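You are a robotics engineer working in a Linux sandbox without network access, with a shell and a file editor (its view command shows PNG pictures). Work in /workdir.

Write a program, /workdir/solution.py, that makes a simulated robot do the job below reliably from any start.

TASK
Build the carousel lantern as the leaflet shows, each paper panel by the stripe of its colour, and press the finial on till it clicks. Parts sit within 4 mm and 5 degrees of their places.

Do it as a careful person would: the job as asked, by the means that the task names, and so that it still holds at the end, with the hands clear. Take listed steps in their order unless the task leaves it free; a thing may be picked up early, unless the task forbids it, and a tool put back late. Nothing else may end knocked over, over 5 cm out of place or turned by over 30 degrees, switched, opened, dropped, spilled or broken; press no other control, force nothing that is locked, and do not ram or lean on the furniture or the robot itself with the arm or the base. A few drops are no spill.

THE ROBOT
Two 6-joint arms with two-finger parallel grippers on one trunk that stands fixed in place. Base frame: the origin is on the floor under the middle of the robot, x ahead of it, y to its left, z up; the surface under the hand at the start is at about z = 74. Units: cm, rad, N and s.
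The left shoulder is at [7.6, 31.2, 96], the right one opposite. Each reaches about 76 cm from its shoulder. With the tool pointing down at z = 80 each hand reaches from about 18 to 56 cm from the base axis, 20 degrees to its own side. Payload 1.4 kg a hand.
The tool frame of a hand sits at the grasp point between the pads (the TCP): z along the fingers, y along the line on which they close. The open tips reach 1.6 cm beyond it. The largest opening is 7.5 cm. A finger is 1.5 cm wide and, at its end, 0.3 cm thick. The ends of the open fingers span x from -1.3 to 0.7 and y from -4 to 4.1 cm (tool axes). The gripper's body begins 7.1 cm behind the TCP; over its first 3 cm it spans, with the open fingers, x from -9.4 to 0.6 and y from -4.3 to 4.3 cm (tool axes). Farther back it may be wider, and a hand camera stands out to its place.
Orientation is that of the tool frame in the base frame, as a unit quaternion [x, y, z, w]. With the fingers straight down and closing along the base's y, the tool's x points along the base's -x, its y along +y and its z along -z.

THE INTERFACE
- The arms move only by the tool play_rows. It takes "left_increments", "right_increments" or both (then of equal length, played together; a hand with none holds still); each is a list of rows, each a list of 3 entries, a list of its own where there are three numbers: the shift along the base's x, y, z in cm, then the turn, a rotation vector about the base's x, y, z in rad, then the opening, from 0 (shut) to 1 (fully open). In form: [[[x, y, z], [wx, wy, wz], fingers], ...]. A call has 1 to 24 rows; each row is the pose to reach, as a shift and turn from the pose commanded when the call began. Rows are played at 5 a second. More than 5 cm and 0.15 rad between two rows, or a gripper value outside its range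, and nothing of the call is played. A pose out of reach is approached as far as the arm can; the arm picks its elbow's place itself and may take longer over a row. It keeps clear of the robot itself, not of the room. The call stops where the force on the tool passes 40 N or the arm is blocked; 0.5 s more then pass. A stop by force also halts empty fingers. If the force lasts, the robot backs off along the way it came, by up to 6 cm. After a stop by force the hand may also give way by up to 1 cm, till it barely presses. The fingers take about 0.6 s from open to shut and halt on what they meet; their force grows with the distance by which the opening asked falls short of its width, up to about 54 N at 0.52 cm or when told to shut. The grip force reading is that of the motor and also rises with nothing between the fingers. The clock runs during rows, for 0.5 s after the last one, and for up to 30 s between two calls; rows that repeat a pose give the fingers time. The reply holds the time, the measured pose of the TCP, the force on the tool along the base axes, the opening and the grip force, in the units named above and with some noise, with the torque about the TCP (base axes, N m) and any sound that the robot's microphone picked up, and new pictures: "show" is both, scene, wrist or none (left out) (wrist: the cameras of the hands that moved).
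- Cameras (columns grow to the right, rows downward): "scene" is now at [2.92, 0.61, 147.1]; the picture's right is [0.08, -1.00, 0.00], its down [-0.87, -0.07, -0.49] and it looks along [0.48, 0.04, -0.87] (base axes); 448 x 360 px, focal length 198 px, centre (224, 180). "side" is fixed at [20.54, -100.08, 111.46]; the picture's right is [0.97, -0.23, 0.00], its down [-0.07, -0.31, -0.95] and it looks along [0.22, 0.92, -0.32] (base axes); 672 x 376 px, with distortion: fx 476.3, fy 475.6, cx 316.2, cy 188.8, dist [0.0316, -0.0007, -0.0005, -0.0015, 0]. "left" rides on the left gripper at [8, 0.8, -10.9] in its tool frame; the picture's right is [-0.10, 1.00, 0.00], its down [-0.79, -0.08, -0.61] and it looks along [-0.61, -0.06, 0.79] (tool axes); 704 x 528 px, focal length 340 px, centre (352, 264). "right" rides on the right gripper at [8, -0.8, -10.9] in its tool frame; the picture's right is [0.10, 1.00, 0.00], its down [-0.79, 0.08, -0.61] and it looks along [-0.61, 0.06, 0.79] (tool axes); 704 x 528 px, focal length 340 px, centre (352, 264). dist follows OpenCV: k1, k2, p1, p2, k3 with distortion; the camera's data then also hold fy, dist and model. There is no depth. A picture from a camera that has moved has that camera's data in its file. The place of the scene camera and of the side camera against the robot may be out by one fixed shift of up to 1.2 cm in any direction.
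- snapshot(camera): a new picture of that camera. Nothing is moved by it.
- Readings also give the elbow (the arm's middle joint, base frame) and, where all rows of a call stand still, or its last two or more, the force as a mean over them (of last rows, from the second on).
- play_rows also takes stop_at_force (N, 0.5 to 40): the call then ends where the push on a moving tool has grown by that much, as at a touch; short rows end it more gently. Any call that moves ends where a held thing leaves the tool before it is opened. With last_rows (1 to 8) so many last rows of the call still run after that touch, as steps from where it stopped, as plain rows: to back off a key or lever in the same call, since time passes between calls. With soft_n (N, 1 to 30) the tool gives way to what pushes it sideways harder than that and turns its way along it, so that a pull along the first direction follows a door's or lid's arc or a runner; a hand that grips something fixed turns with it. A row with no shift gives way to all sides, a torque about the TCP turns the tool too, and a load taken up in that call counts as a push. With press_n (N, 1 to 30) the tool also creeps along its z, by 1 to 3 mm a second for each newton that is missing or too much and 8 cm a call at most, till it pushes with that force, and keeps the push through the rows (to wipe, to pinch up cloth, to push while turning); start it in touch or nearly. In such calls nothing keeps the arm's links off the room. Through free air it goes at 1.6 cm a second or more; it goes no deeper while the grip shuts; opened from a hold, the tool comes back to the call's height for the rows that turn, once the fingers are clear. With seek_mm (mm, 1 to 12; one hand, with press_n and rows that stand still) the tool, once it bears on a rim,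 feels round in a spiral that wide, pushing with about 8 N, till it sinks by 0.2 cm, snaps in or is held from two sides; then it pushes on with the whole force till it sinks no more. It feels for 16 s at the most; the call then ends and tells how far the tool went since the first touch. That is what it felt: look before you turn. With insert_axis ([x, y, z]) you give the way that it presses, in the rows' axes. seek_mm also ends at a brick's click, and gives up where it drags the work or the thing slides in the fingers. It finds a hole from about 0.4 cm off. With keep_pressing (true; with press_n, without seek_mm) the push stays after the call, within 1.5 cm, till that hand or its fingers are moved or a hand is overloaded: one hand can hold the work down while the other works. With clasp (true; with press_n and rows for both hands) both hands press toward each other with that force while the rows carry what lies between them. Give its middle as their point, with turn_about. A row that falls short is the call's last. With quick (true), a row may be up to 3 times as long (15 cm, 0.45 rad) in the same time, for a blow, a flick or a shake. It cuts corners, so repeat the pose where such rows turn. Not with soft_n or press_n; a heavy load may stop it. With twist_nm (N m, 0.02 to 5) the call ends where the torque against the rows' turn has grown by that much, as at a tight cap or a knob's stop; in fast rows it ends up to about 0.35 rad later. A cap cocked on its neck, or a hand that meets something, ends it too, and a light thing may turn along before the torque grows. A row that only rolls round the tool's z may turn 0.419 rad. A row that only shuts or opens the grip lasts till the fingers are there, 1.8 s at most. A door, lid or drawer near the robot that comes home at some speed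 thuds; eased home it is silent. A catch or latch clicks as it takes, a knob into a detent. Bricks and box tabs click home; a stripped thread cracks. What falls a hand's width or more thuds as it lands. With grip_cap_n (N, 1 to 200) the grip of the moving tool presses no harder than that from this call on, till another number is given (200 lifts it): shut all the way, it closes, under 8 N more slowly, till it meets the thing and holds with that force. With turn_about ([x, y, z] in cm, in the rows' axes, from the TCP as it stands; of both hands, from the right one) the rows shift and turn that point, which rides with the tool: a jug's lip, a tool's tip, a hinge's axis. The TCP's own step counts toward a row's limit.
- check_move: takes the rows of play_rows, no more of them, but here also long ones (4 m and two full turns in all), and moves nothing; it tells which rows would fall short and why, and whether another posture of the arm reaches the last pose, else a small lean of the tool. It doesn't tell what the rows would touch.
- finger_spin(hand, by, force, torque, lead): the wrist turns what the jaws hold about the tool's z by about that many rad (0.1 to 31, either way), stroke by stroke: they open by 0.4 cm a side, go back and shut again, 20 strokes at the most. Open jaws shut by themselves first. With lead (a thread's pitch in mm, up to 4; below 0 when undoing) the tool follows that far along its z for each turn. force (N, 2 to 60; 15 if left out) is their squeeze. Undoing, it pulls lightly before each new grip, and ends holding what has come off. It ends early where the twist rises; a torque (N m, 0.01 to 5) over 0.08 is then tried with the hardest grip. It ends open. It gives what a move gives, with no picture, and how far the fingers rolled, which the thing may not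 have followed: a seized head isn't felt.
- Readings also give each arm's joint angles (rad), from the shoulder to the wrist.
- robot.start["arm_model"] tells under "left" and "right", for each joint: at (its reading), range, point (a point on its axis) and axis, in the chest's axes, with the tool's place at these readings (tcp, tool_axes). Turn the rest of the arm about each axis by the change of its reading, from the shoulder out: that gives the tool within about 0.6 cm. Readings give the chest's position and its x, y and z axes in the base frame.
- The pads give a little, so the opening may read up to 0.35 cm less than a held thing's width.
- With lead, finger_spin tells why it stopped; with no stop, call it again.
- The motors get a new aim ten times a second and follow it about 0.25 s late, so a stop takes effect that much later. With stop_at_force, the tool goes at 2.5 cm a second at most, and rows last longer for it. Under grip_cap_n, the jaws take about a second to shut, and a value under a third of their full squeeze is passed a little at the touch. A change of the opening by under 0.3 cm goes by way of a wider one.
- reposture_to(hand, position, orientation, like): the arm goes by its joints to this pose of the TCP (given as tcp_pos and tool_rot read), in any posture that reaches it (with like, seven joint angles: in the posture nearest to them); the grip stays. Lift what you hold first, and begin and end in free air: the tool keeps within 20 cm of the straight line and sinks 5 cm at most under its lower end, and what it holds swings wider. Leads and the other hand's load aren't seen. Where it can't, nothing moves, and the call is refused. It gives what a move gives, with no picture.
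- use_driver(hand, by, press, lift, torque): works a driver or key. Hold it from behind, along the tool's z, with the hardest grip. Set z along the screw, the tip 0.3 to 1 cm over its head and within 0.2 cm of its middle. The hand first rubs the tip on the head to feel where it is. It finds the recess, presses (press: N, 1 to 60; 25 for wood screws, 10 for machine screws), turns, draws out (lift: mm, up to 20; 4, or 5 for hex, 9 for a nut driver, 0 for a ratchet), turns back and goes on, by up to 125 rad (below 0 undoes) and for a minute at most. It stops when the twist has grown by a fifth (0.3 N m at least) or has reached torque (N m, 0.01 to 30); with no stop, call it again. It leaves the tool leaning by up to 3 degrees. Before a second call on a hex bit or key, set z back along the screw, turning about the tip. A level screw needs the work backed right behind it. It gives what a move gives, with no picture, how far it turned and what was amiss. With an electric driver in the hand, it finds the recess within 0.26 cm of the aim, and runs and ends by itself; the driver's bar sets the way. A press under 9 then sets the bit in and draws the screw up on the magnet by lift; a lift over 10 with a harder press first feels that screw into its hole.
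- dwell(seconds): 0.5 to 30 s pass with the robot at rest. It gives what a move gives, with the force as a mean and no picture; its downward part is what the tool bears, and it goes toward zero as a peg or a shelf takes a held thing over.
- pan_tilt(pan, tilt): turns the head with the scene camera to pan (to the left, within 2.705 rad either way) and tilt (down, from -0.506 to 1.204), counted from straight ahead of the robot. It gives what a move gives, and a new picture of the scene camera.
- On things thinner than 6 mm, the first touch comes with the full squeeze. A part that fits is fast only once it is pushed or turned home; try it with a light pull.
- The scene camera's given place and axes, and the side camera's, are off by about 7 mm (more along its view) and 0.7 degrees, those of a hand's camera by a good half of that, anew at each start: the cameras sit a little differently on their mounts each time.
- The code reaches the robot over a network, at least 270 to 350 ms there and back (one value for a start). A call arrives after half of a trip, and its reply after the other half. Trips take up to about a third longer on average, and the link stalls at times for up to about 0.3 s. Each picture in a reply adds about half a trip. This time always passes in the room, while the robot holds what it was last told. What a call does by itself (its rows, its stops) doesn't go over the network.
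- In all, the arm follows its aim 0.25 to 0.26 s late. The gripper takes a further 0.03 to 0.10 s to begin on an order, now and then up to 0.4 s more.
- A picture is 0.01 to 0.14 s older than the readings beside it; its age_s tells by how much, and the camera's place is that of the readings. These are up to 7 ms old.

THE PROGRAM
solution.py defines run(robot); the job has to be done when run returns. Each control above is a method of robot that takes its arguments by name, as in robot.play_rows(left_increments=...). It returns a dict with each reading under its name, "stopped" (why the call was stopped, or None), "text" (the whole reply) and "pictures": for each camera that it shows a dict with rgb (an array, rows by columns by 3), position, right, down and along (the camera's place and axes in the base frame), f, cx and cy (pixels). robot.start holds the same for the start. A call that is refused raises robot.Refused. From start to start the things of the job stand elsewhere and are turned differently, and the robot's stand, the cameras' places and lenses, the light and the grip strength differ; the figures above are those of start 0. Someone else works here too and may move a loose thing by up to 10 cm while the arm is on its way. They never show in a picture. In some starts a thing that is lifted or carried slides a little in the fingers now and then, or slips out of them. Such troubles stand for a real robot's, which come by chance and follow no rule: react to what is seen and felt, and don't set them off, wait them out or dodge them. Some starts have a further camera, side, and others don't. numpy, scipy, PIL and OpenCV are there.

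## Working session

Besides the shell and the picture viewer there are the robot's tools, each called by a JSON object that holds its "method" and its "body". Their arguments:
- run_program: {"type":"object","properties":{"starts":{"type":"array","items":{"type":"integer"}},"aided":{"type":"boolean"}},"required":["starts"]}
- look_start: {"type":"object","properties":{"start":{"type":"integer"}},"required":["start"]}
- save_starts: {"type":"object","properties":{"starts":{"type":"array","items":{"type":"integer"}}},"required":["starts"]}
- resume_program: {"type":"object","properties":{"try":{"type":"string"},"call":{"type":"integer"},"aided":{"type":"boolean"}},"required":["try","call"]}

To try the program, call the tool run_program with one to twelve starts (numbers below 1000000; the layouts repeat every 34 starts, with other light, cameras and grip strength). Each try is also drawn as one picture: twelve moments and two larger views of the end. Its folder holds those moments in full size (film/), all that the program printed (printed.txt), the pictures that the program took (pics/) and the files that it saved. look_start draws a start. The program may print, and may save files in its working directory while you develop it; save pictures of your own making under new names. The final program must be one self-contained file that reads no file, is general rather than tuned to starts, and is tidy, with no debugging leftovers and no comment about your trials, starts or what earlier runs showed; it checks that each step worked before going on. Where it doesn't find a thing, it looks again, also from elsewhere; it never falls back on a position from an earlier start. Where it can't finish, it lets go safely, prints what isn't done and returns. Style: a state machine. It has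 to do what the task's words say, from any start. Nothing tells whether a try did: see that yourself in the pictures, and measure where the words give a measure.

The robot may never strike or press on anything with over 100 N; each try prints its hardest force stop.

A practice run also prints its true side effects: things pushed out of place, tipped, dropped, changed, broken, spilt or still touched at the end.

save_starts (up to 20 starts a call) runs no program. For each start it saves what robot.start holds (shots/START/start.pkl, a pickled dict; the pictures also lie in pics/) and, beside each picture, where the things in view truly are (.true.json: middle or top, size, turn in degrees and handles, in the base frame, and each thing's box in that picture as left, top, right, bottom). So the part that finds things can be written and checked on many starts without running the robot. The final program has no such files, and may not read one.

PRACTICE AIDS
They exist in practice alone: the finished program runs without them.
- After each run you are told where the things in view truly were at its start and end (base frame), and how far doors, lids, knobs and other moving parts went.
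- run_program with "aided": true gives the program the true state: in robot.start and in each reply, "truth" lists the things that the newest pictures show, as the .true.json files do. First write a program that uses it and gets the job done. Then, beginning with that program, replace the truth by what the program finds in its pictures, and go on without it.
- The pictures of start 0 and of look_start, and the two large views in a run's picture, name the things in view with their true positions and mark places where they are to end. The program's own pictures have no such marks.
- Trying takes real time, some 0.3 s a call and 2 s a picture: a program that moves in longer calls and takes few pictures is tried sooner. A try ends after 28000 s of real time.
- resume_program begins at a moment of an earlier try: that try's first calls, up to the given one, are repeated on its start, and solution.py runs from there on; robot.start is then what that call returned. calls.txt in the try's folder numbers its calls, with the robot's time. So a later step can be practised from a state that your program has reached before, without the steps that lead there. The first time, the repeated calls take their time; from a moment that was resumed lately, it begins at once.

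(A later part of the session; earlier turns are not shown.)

```bash
cd /workdir; ls; wc -l src/*.py; cat mk.sh; for s in 20 23 9 0 36 11 7 33; do echo "=== $s"; grep -E '>>|Trouble|Error|NOTE|heard|PASS' runs/012_start$s/log.txt | cut -c1-220; done
```

```text
__pycache__
an10.py
an5.pkl
an5.py
an6.py
an7.py
an8.py
an9.py
arm1.pkl
ba.py
cams9.pkl
cams9b.pkl
chk.py
dev.py
dry.py
fitarm.py
fitarm2.py
fitarm3.py
fitbase.py
gridv.py
kin0.py
log.txt
mk.sh
mos.py
off.py
ortho.py
pics
plot.py
reach1.py
runs
shots
solution.py
src
start0
t1.py
t10.py
t11.py
t12.py
t13.py
t14.py
t15.py
t16.py
t17.py
t2.py
t3.py
t4.py
t5.py
t6.py
t7.py
t8.py
t9.py
tri0.py
tt.py
v
viz.py
   331 src/arm.py
    37 src/debug.py
    17 src/ex1.py
    31 src/ex2.py
    22 src/ex3.py
    15 src/ex4.py
    18 src/ex5.py
    67 src/ex6.py
    76 src/ex7.py
    38 src/ex8.py
   103 src/ex9.py
    49 src/explore_lib.py
   122 src/geom.py
    94 src/kin.py
   295 src/parts.py
   185 src/plan.py
   319 src/shapes.py
   193 src/skills.py
    18 src/truth.py
   265 src/vision.py
   140 src/world.py
  2435 total
#!/bin/sh
cd /workdir; cat src/geom.py src/kin.py src/shapes.py src/world.py src/vision.py src/arm.py src/plan.py src/parts.py src/skills.py $(for m in "$@"; do echo src/$m.py; done) > solution.py; python -m py_compile solution.py
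=== 20
    raise Trouble("the place of the %s is out of reach" % arm.held.name)
<run_path>.Trouble: the place of the spindle is out of reach
=== 23
  98 >> c spindle mm[0.2 0.5 -4.5] deg[6.2 1.0 1.0] byread [-0.2  2.1 -4.9] F [-5.3  5.6  0.9] lag [ 0.3 19.3  5.8  2.3 -0.3  0.3]
 122 >> b spindle mm[1.3 -1.8 1.7] deg[-4.1 -0.8 -1.2] byread [ 0.9 -0.6  0.8] F [-5.8  5.9  2.9] lag [ -0.1  31.6   7.  -16.8 -13.3   0.4]
 135 >> g spindle mm[-0.8 -1.4 1.7] deg[-0.9 6.2 0.7] byread [-1.2 -1.   0.8] F [-4.9  5.3  3.7] lag [  1.4  34.1   5.4 -21.5  -2.9  -0.8]
 148 >> d spindle mm[0.2 0.2 2.0] deg[3.9 0.4 0.4] byread [0.5 1.2 0.9] F [-6.6  7.5  3.1] lag [-0.7 32.9  7.8 -5.  10.5  0. ]
 165 >> h spindle mm[0.0 -2.7 2.0] deg[-2.4 -0.2 -1.5] byread [-0.1 -2.   1.8] F [-5.1  4.3  3.7] lag [  0.8  37.5   3.5 -11.5 -13.4  -0.5]
 175 >> a spindle mm[0.1 -0.2 2.0] deg[0.8 0.2 0.1] byread [-0.2  0.6  1.3] F [-3.1  2.5  3.6] lag [ -2.6  34.5   8.5 -25.9 -12.    0.7]
 192 >> c spindle mm[0.5 0.3 1.8] deg[5.5 1.4 1.1] byread [0.5 0.9 1.3] F [-4.   4.5  3.2] lag [ 0.1 39.2  0.7  0.3 -0.6 -0. ]
 210 >> b spindle mm[0.2 -2.8 2.0] deg[-4.6 -0.9 -1.1] byread [-0.  -1.7  1. ] F [-5.5  6.3  4.2] lag [ -1.   37.4   4.6 -13.9 -13.6  -0.3]
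 224 >> g spindle mm[-1.1 -1.1 1.7] deg[-0.7 6.2 0.9] byread [-1.4 -0.6  1.3] F [-6.9  5.   3.2] lag [  0.1  38.5   5.5 -21.3  -1.2  -0.6]
 236 >> d spindle mm[-0.1 0.5 2.0] deg[3.9 0.5 -0.1] byread [0.1 1.1 1.3] F [-6.   6.5  2.7] lag [-0.7 39.8  2.9 -2.6 10.9  0.2]
 249 >> h spindle mm[-0.2 -2.8 2.0] deg[-2.7 -0.2 -0.4] byread [-0.2 -2.2  1.5] F [-4.8  4.9  2.9] lag [ -0.2  39.7   5.  -14.1 -14.1   0. ]
 267 >> a spindle mm[0.5 -0.5 2.0] deg[1.4 0.0 -1.4] byread [0.3 0.6 1. ] F [-2.9  3.2  5.1] lag [  1.5  37.7   6.8 -24.  -13.9   0.6]
 280 >> c spindle mm[0.4 -0.1 1.9] deg[5.2 1.3 1.9] byread [0.1 0.6 1.3] F [-1.8  2.5  3.7] lag [ 0.7 38.9  7.3 -2.5 -1.8 -1.1]
 291 >> b spindle mm[0.4 -3.2 2.1] deg[-5.0 -0.9 -0.1] byread [ 0.6 -2.3  1.3] F [-4.7  5.7  5. ] lag [ -2.   39.4   6.6 -14.8 -14.7  -0.7]
 309 >> f spindle mm[0.8 0.6 1.6] deg[6.1 1.6 0.7] byread [0.5 1.9 0.5] F [-5.3  3.5  4.5] lag [ -0.3  40.8  16.  -10.   -1.8   0.2]
 331 >> c spindle mm[1.8 0.1 -6.4] deg[7.0 0.7 -0.3] byread [ 1.8  1.9 -6.7] F [-2.2  2.   2.1] lag [ 0.9 16.1 19.2 -0.4  5.9 -0.3]
 335 >> seat spindle mm[2.1 -0.5 -16.8] deg[0.1 -0.0 0.0] byread [  1.4  -0.1 -17.5] F [ 6.6 -5.9  0.2] lag [ -9.1 -22.2  27.7 -28.  -12.   13.5]
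 341 >> DONE spindle mm[0.6 -0.4 0.3] deg[-0.0 0.8 0.1]
 411 >> u carousel mm[-1.3 -0.5 -6.1] deg[-0.7 1.1 -0.7] byread [-1.  -0.3 -5.6] F [-4.2 -3.3 -0.9] lag [-1.5 19.5 -0.2  0.6  1.1  1.1]
 414 >> seat carousel mm[0.9 1.3 -14.7] deg[0.2 -0.3 0.2] byread [  1.1   0.8 -14.6] F [6.3 5.6 3.2] lag [  1.8 -17.5  16.8 -12.7   9.9   8.1]
 419 >> DONE carousel mm[-0.0 0.2 0.5] deg[0.2 0.1 0.3]
=== 9
 100 >> c spindle mm[-0.4 -0.6 -4.0] deg[-5.1 4.7 -2.0] byread [-0.5 -1.1 -4.5] F [-3.2  3.6  1.4] lag [-0.2 23.5  0.3  8.4 -1.2  0.4]
 113 >> b spindle mm[-0.9 0.2 -2.5] deg[3.7 -2.2 -0.1] byread [-0.5  0.1 -3. ] F [-1.9  2.5  2.3] lag [  1.   28.2  -0.  -11.1   9.9  -0.9]
 126 >> g spindle mm[-0.7 1.0 -1.1] deg[-4.1 -3.2 1.8] byread [-0.3  0.6 -1.1] F [0.2 1.1 3. ] lag [  1.7  32.2  -1.1 -10.8 -14.1  -1.9]
 138 >> d spindle mm[-0.6 -0.5 -6.0] deg[-3.1 2.7 -0.4] byread [-0.7 -1.  -6.4] F [-3.7  4.3  1.7] lag [-0.6 22.1 -1.1 10.8  9.1  0. ]
 151 >> h spindle mm[-0.7 0.0 -4.5] deg[2.1 -1.3 -1.1] byread [-0.5 -0.1 -4.7] F [-2.1  1.9  1.5] lag [  0.5  25.3  -1.4  -8.2 -10.7  -0.3]
 164 >> a spindle mm[-0.9 -0.3 -5.9] deg[-0.6 1.2 -0.7] byread [-0.5 -0.3 -5.9] F [-3.8  4.   1.3] lag [  0.6  22.1   0.3 -12.  -15.2   0.6]
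 177 >> c spindle mm[-0.9 -0.6 -4.8] deg[-5.0 3.9 -1.2] byread [-1.3 -0.9 -5.7] F [-5.9  4.8  0.6] lag [-0.2 23.6 -0.8  8.6 -0.4  0.8]
 191 >> b spindle mm[0.0 1.1 -2.0] deg[3.8 -2.7 -0.2] byread [ 0.5  1.2 -2.1] F [-0.2  0.3  3.2] lag [ 2.4 30.  -0.7 -6.2  9.7 -1.5]
 202 >> g spindle mm[-0.6 -0.3 -4.2] deg[-3.9 -3.7 0.5] byread [-0.3 -0.5 -4.6] F [-2.3  1.6  1. ] lag [  1.   25.3   1.7 -13.4  -8.2  -1.3]
 217 >> d spindle mm[-0.2 -1.7 -0.9] deg[-3.4 2.6 -0.6] byread [-0.5 -1.9 -1.5] F [-2.   0.5  4.1] lag [ 1.3 34.7 -2.1  3.3 12.7  0.6]
 229 >> h spindle mm[0.0 0.1 -3.7] deg[1.7 -1.6 -0.1] byread [ 0.6 -0.1 -4. ] F [-0.6  1.1  2.2] lag [  1.7  28.4  -1.   -7.2 -13.6  -0.7]
 242 >> a spindle mm[-0.6 -0.5 -5.3] deg[-1.1 1.2 1.1] byread [-0.3 -0.8 -5.8] F [-3.3  2.5  1.7] lag [ -0.9  24.2   1.7 -12.8 -16.5  -0.5]
 255 >> c spindle mm[-1.4 -1.4 -1.0] deg[-5.1 3.9 -1.3] byread [-1.4 -1.7 -1.4] F [-6.1  5.7  2.7] lag [ 0.3 30.   8.7 -4.6  0.3  0.8]
 269 >> b spindle mm[-0.7 0.3 -5.4] deg[3.6 -2.6 0.0] byread [-0.7  0.1 -5.5] F [-2.   2.   1.8] lag [ 1.8 24.9  0.3 -8.3 11.7 -0.6]
 272 >> seat spindle mm[-0.1 0.3 -19.5] deg[0.1 -0.1 0.3] byread [ -0.1   0.2 -19.7] F [-5.3  6.6  1.4] lag [ -6.2  30.7 -16.6  14.2  11.8   6.1]
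 278 >> DONE spindle mm[0.1 0.1 1.2] deg[-0.0 -0.1 0.3]
 344 >> u carousel mm[0.6 -0.8 -3.0] deg[-1.1 -0.1 -0.2] byread [ 0.7 -0.7 -2.9] F [-1.4 -0.9  2.1] lag [-0.7 23.1 -0.8  0.2 -1.3 -0.8]
 348 >> seat carousel mm[-0.2 0.9 -15.1] deg[0.2 0.1 -0.1] byread [ -0.    1.  -15.1] F [5.8 3.8 2.8] lag [  7.2 -13.6  18.6 -15.3  -1.3   1.1]
 353 >> DONE carousel mm[0.2 -0.2 0.1] deg[0.1 0.0 -0.1]
=== 0
 133 NOTE call 70 play_rows ['left hand out of reach, approached as far as the arm can: row 1 (row 1: the arm would meet the other arm; short by 0.4 cm and 0.017 rad)'] None
 133 >> c post 1 mm[-0.9 0.7 6.1] deg[6.0 4.3 -0.1] byread [-0.6  0.1  6.7] F [-2.1  2.7  1.1] lag [-0.9  1.8  0.8 -0.4 -0.6  1.4]
 158 >> b post 1 mm[0.6 -0.1 -10.3] deg[-2.6 -2.8 -0.1] byread [  0.8  -0.3 -10.1] F [-2.5  1.7  0.6] lag [ -1.1   8.9   0.3   5.6 -11.1   0.5]
 161 >> seat post 1 mm[0.2 0.2 -19.5] deg[0.3 -0.0 -0.0] byread [  0.2  -0.7 -19.3] F [-5.3  4.9  3.7] lag [  8.4  23.9  -8.2   0.8 -14.7  10.7]
 166 >> DONE post 1 mm[0.2 0.1 -0.0] deg[0.1 -0.1 -0.0]
 241 >> c post 2 mm[-1.3 2.9 -0.7] deg[4.7 4.8 0.1] byread [-1.3  2.8 -1.4] F [-4.7 -0.6  7.3] lag [  1.5  35.    2.1 -27.1  -8.3   1.7]
 256 >> b post 2 mm[0.4 -0.4 -6.3] deg[-2.2 -3.2 0.0] byread [ 1.1 -0.5 -5.8] F [-2.7  0.8 -0.6] lag [ 0.6 15.4 -2.8  7.9  4.9 -2.7]
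 259 >> seat post 2 mm[0.5 -0.5 -19.5] deg[0.1 -0.3 -0.5] byread [  0.9  -0.7 -19.8] F [-6.7 -2.2  3.5] lag [  9.2  24.2 -12.5 -13.4 -15.8   1. ]
 264 >> DONE post 2 mm[0.3 -0.2 0.4] deg[0.1 0.1 0.6]
 323 >> x red mm[-3.4 -1.0 -11.9] deg[-0.8 2.9 1.6] byread [ -4.8  -1.  -11.1] F [-2.5  1.4 -0.9] lag [ 1.2  7.8 -6.5  8.8 11.5 -2.1]
 360 >> u red mm[-0.8 -0.5 -7.9] deg[-1.2 0.5 -0.4] byread [-2.2  0.1 -7.4] F [-2.   0.4  0. ] lag [ 4.5 14.5 -5.4  2.8 -2.2 -2.7]
 373 >> x red mm[-1.9 1.6 0.5] deg[0.8 1.5 -1.0] byread [1.5 5.5 0.9] F [-3.3  1.9  2.1] lag [ -0.1  22.5   7.8  21.6 -13.8   5.6]
 414 >> u red mm[0.4 -0.5 -7.7] deg[-1.2 -1.5 0.7] byread [-2.  -0.  -7.1] F [-2.  -0.2 -0.8] lag [ 1.2 15.5 -5.9  4.7 -1.8 -0.5]
 454 >> x red mm[-5.5 3.3 1.2] deg[1.2 2.7 -1.8] byread [-2.2  5.9  0.5] F [-4.5  1.1  2.3] lag [  4.4  20.9   7.5  13.2 -18.   -3.3]
 497 >> x red mm[-2.8 -0.7 -9.5] deg[-1.8 -1.4 0.0] byread [-2.9 -0.5 -8.5] F [-1.4  0.6  0. ] lag [ 1.7 13.4 -5.4 12.2 -1.8 -3.1]
 501 >> down red mm[2.3 -0.8 -45.1] deg[-0.5 -0.2 0.4] byread [  2.1  -1.8 -44.3] F [ 0.7 -0.2  2.4] lag [-5.5  8.3 15.7 -4.1 19.4  2.1]
 505 >> down red mm[0.2 -2.3 -80.6] deg[-0.4 0.6 0.0] byread [ -0.   -2.1 -80. ] F [0.5 0.2 2.3] lag [ -3.5   5.   23.1 -21.6  17.8 -17.5]
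 508 >> down red mm[-1.0 -2.9 -115.6] deg[-0.4 0.5 -0.3] byread [  -0.7   -2.4 -115.3] F [-0.6 -0.9  2.4] lag [ 9.6 12.9 12.7 -8.2 18.  -7. ]
 512 >> seat red mm[-3.2 -2.1 -120.8] deg[0.8 1.0 -0.1] byread [  -1.     2.1 -121.9] F [-1.1 -3.5 10.7] lag [ 11.   32.7  36.1 -47.9  -1.8   8.5]
 518 >> DONE red mm[1.2 9.2 12.7] deg[2.6 0.1 2.4]
=== 36
 130 >> c post 1 mm[-0.5 0.7 -5.0] deg[6.8 5.5 0.3] byread [-2.1  2.1 -1.3] F [-3.2  1.8  4.1] lag [ -0.4  20.7   1.  -17.   -0.6  -0.9]
 135 >> seat post 1 mm[0.1 0.0 -20.2] deg[-0.1 -0.1 0.3] byread [  0.2  -0.4 -20.3] F [ 2.5 -4.1  0.3] lag [  4.  -14.1  22.1 -21.4 -12.  -13.6]
 140 >> DONE post 1 mm[-0.0 -0.0 0.2] deg[0.2 -0.1 -0.1]
 201 >> c post 2 mm[1.2 0.6 -6.3] deg[4.3 -4.7 -0.1] byread [ 1.   0.4 -6.5] F [-1.4  2.2  1.1] lag [-0.2 24.3 -9.5 20.6 12.8 -0.4]
 206 >> seat post 2 mm[0.2 -0.4 -23.3] deg[-0.1 -0.0 0.3] byread [ -0.6  -0.5 -23. ] F [ 4.2 -7.1  1.1] lag [ -6.4 -21.5  16.6 -12.8   9.1   5.1]
 212 >> DONE post 2 mm[0.2 -0.2 -0.1] deg[0.0 -0.0 0.2]
 288 >> x green mm[0.6 -1.0 -5.4] deg[-1.4 -1.3 0.1] byread [ 0.8 -1.4 -6.3] F [-3.1  2.8 -1.1] lag [ -2.8  16.3   7.7 -21.4   9.7   2.1]
 305 >> u green mm[-0.5 0.2 -3.4] deg[-0.9 -0.9 -0.1] byread [-0.4 -0.  -4.4] F [-3.8  3.3 -2.1] lag [-0.1 17.5  6.4 -0.1 -1.2  0.2]
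 315 >> x green mm[-1.8 2.4 0.6] deg[-0.2 -0.5 -0.6] byread [-2.5  2.7 -1.4] F [-4.4  4.8 -0.6] lag [ -0.2  24.2  11.3 -12.3  16.2   0.2]
 333 >> u green mm[0.0 -0.6 -4.9] deg[-1.0 -0.9 -0.2] byread [-0.  -0.7 -5.8] F [-3.7  2.6 -1.6] lag [ 0.4 20.  -1.4  1.6 -0.5 -0.1]
 348 >> x green mm[0.5 -0.5 -7.9] deg[-1.3 -1.5 0.2] byread [ 0.8 -1.4 -8.6] F [-3.8  2.4 -1.5] lag [  0.2  15.2  -0.4 -13.1  11.8  -0.6]
 383 >> x green mm[0.4 -0.5 -7.4] deg[-1.2 -1.5 -0.1] byread [ 0.3 -0.8 -8.1] F [-3.5  2.7 -1.9] lag [ -2.9   8.9  11.8 -22.2  13.7   0.5]
 387 >> down green mm[0.7 -1.2 -38.8] deg[-0.3 -0.2 0.3] byread [  0.6  -1.8 -39.5] F [ 6.7 -3.4  2.5] lag [ -8.6 -22.2  21.1 -25.   10.2   9.6]
 391 >> down green mm[0.3 -0.3 -69.2] deg[0.1 -0.1 -0.1] byread [  0.6   0.2 -69.7] F [ 5.  -2.9  0.8] lag [ -4.3 -22.5  23.7 -23.  -11.8  -9.6]
 395 >> down green mm[-0.1 0.1 -99.5] deg[0.0 -0.1 -0.1] byread [   0.7   -0.  -100.2] F [0.2 0.9 1.9] lag [ -7.4  19.1  20.4 -22.2  13.6  12. ]
 400 >> seat green mm[0.0 0.0 -129.5] deg[-0.1 -0.2 -0.1] byread [   0.1    0.1 -130. ] F [1.3 0.6 3.5] lag [ -7.6  17.8  28.5 -29.1  12.6  11.6]
 405 >> DONE green mm[-1.1 0.7 0.2] deg[-0.0 0.1 -0.0]
=== 11
 115 >> c post 1 mm[-1.9 2.1 -0.8] deg[5.1 5.2 0.4] byread [-2.2  2.1 -1.1] F [-4.8 -2.1  6. ] lag [ -0.   35.6   1.3 -29.2  -7.7   1.5]
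 141 >> b post 1 mm[0.9 -0.1 -4.8] deg[-2.5 -3.6 0.6] byread [ 1.   0.1 -4.7] F [-1.2  0.4  1.8] lag [-0.1 18.3  0.5 -4.1  6.8 -1.1]
 145 >> seat post 1 mm[0.7 -0.3 -19.7] deg[0.1 -0.4 -0.4] byread [  1.4   0.1 -19.9] F [-4.3 -1.6  1.5] lag [ 10.2  22.8 -10.4   7.  -19.   -6.9]
 150 >> DONE post 1 mm[0.3 -0.3 -0.1] deg[0.1 -0.0 -0.3]
 188 >> c post 2 mm[-3.1 2.7 -1.2] deg[5.4 4.9 0.0] byread [-2.8  2.5 -1.8] F [-2.1  2.3  1.9] lag [ -1.9  30.1   0.2  -2.2 -12.4   0. ]
 208 >> b post 2 mm[1.3 -0.1 -5.1] deg[-3.1 -2.6 0.4] byread [ 1.3 -0.2 -5. ] F [-2.7  2.5  1.2] lag [ 0.2 19.9  0.8  0.1  8.3 -0.8]
 211 >> seat post 2 mm[1.4 -0.4 -19.6] deg[0.1 -0.2 0.1] byread [  1.7  -1.2 -19.3] F [-3.4  6.1  0.1] lag [ -6.1  22.7 -10.5   7.    8.5  -9.7]
 217 >> DONE post 2 mm[1.1 -0.1 0.0] deg[0.1 -0.2 -0.3]
 283 >> x red mm[-0.8 -0.4 -7.9] deg[-0.4 2.0 0.0] byread [-0.9 -0.5 -7.8] F [-1.5  1.   0.6] lag [-0.9 11.7 -0.7 14.2 11.5  1.6]
 299 >> u red mm[-0.8 -0.5 -5.4] deg[-0.5 1.6 -0.5] byread [-0.7 -1.2 -5.4] F [-2.1 -0.3  0.9] lag [ 0.7 16.6  0.2 -1.5 -0.6 -0.1]
 316 >> x red mm[-0.9 0.4 -7.2] deg[-0.4 1.8 -0.4] byread [-0.4  0.4 -7. ] F [0.4 0.2 1.1] lag [ 2.9 12.8  1.1 15.4  8.2 -0.1]
 331 >> u red mm[0.4 0.7 -0.2] deg[-0.2 0.9 -0.4] byread [ 1.4  1.2 -0.5] F [-3.6 -0.4  1.3] lag [ 1.3 26.   1.4  5.9 -8.  -0.1]
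 359 >> x red mm[-3.7 2.6 0.8] deg[0.7 0.8 -2.3] byread [1.3 5.6 0.5] F [-4.   1.4  1.9] lag [  0.1  22.4   4.2  30.1 -11.5   1.4]
 401 >> x red mm[1.5 -0.9 -7.8] deg[-1.8 -1.6 -0.5] byread [-0.9 -0.6 -7.2] F [-1.4  0.1  0.2] lag [ 3.1 13.9  0.5 13.6 10.5 -1.5]
 404 >> down red mm[-0.6 -0.8 -42.1] deg[-0.2 0.1 0.3] byread [  0.6  -0.8 -42.1] F [-1.5  1.2  1.7] lag [-5.9 14.7 10.1 -8.5 18.6  8.9]
 408 >> down red mm[-2.7 0.4 -75.6] deg[-0.0 0.5 -0.3] byread [ -2.7   0.8 -75.1] F [-0.8 -1.2  3.1] lag [  4.6  18.2   9.3 -12.4  11.7  -1.6]
 412 >> down red mm[-0.3 0.2 -108.6] deg[-0.2 0.3 0.2] byread [  -0.4    0.2 -108. ] F [-0.7  0.   2.6] lag [  4.   15.   17.2 -20.8  14.    4.8]
 416 >> seat red mm[-1.8 -0.1 -130.2] deg[-0.0 0.5 0.3] byread [  -0.7    0.6 -130.1] F [ 1.  -2.2  5.3] lag [  5.   19.7  20.8 -27.3  10.4  -7.6]
 421 >> DONE red mm[-1.0 0.0 -1.1] deg[0.1 0.7 0.9]
=== 7
 101 >> u finial mm[-1.7 -0.4 -4.3] deg[-0.0 0.9 -0.5] byread [-2.1 -0.2 -3.9] F [-7.   4.5  0.6] lag [ 0.8 20.9 -0.5  1.  -0.1 -0.4]
 104 NOTE call 47 play_rows ['heard: snap'] None
 104 >> seat finial mm[-1.3 -0.3 -7.5] deg[-0.0 0.4 -0.3] byread [-1.2 -0.3 -7.8] F [ 8.6 -5.3  1.5] lag [  0.  -18.7  32.  -34.3  -0.5  13.5]
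 106 >> press4 finial mm[-1.3 -0.4 -7.6] deg[0.1 0.0 -0.3] byread [-2.2 -0.5 -9.1] F [-1.  -0.5  6. ] lag [ 1.  49.8 13.3 14.7  0.1  1.1]
 106 heard  True
 108 >> press8 finial mm[-1.4 -0.4 -7.6] deg[0.1 -0.2 -0.3] byread [-1.4 -0.3 -7.6] F [ 0.4 -0.1 12.2] lag [ 0.3 70.2 38.5  8.6  2.2 -0.4]
 108 heard  True
 110 >> press12 finial mm[-1.4 -0.4 -7.6] deg[0.1 -0.2 -0.3] byread [-1.6 -0.4 -7.9] F [ 4.2 -2.1 17.2] lag [ 0.3 94.5 52.7 12.7  5.1 -0.7]
 110 heard  True
 112 >> press17 finial mm[-1.6 -0.4 -7.5] deg[0.1 -0.3 -0.3] byread [-1.5 -0.3 -7.7] F [ 0.6  0.  19.9] lag [  1.7 123.7  71.1  15.1   4.7  -1.7]
 112 heard  True
 114 >> press23 finial mm[-1.8 -0.5 -7.5] deg[0.2 -0.4 -0.3] byread [ -4.5  -0.8 -10.9] F [ 2.8 -1.8 26.3] lag [ -0.2 164.6  75.4  27.8   6.9  -1.5]
 114 heard  True
 116 NOTE call 59 play_rows ['stops so far: 1', 'stopped in row 3 (right hand): the arm was blocked; the commanded pose is now the measured one'] stopped in row 3 (right hand): the arm was blocked; the commanded pose is 
 116 >> press30 finial mm[-1.8 -0.5 -8.7] deg[0.3 -0.5 -0.3] byread [ 1.3  0.1 -3.9] F [-1.2  0.4  5. ] lag [ 0.6  0.7  5.1 -1.8 -0.5 -1.3]
 116 heard  False
 117 NOTE call 61 play_rows ['stops so far: 1'] None
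 119 NOTE call 62 play_rows ['stops so far: 1'] None
 121 NOTE call 63 play_rows ['stops so far: 1'] None
 121 >> DONE finial mm[-1.6 -0.5 1.7] deg[0.3 -0.5 -0.3]
 126 NOTE call 65 play_rows ['stops so far: 1'] None
 127 NOTE call 66 reposture_to ['stops so far: 1'] None
 129 NOTE call 67 play_rows ['stops so far: 1'] None
 131 NOTE call 68 play_rows ['stops so far: 1'] None
 133 NOTE call 69 play_rows ['stops so far: 1'] None
 135 NOTE call 70 play_rows ['stops so far: 1'] None
=== 33
 100 >> u finial mm[-0.1 -0.2 -2.7] deg[-0.6 1.1 0.1] byread [-0.3 -0.1 -2.5] F [-0.2  0.2  2.9] lag [-0.4 24.2  0.7  2.7  0.3 -0.1]
 117 >> a finial mm[0.2 0.2 -6.1] deg[-1.3 0.8 0.9] byread [-0.1  0.2 -6.1] F [-2.1  1.1  1.7] lag [ 0.6 18.9 -0.5 -6.5 -9.2 -0.2]
 120 NOTE call 65 play_rows ['heard: snap'] None
 120 >> seat finial mm[0.5 0.2 -9.5] deg[-0.3 -0.4 1.2] byread [ 0.4  0.6 -9.3] F [ 4.6 -1.2  0. ] lag [-10.3 -14.   19.6 -20.1  15.3 -15.2]
 123 >> press4 finial mm[0.2 0.1 -9.5] deg[-0.1 -0.2 0.8] byread [  0.   -0.1 -10.2] F [-0.7  0.5  6.1] lag [-2.2 36.9 25.5  3.8  1.1  1.4]
 123 heard  True
 126 >> press8 finial mm[0.1 0.0 -9.5] deg[-0.1 -0.2 0.8] byread [ 0.  -0.1 -9.9] F [ 0.6  0.2 12.3] lag [-2.1 56.8 37.8  7.1  0.6 -0.5]
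 126 heard  True
 128 >> press12 finial mm[0.1 0.0 -9.5] deg[-0.1 -0.2 0.8] byread [-0.1 -0.1 -9.8] F [-0.8 -0.7 15. ] lag [-1.3 75.9 48.4  9.6  1.6 -0.5]
 128 heard  True
 131 >> press17 finial mm[0.1 0.0 -9.6] deg[-0.1 -0.3 0.8] byread [ -0.7  -0.8 -10.4] F [ 2.1 -1.3 21.7] lag [  0.2 100.8  58.2  17.    1.7  -1.7]
 131 heard  True
 134 >> press23 finial mm[0.1 0.0 -9.6] deg[-0.0 -0.4 0.9] byread [ -1.5  -1.7 -11.3] F [-0.4 -0.4 26.8] lag [  1.5 127.3  71.2  21.9   2.6  -2.1]
 134 heard  True
 137 >> press30 finial mm[0.2 0.1 -9.7] deg[-0.1 -0.4 0.8] byread [ -1.5  -1.7 -14.2] F [ 0.  -0.2 32.1] lag [ -0.3 149.2  99.1  25.7   3.1  -1.3]
 137 heard  True
 139 NOTE call 86 play_rows ['stops so far: 1, the hardest at 40 N', 'stopped in row 3 (right hand): the force on the tool passed its limit at 40 N (the readings are from after the stop); the commanded pose is now the me
 139 >> press38 finial mm[4.4 4.5 -1.9] deg[0.9 -1.3 0.9] byread [ 4.1  4.2 -2.5] F [-1.7 -0.5  5.9] lag [-0.6  1.1  4.9 -1.9  1.7  1.6]
 139 heard  False
 142 NOTE call 89 play_rows ['stops so far: 1, the hardest at 40 N'] None
 143 NOTE call 90 play_rows ['stops so far: 1, the hardest at 40 N'] None
 145 NOTE call 91 play_rows ['stops so far: 1, the hardest at 40 N'] None
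 145 >> DONE finial mm[0.8 0.2 0.5] deg[0.2 -0.5 0.9]
 152 NOTE call 94 play_rows ['stops so far: 1, the hardest at 40 N'] None
 154 NOTE call 95 play_rows ['stops so far: 1, the hardest at 40 N'] None
 155 NOTE call 96 reposture_to ['stops so far: 1, the hardest at 40 N'] None
 158 NOTE call 97 play_rows ['stops so far: 1, the hardest at 40 N'] None
 160 NOTE call 98 play_rows ['stops so far: 1, the hardest at 40 N'] None
 162 NOTE call 99 play_rows ['stops so far: 1, the hardest at 40 N'] None
 164 NOTE call 100 play_rows ['stops so far: 1, the hardest at 40 N'] None
```

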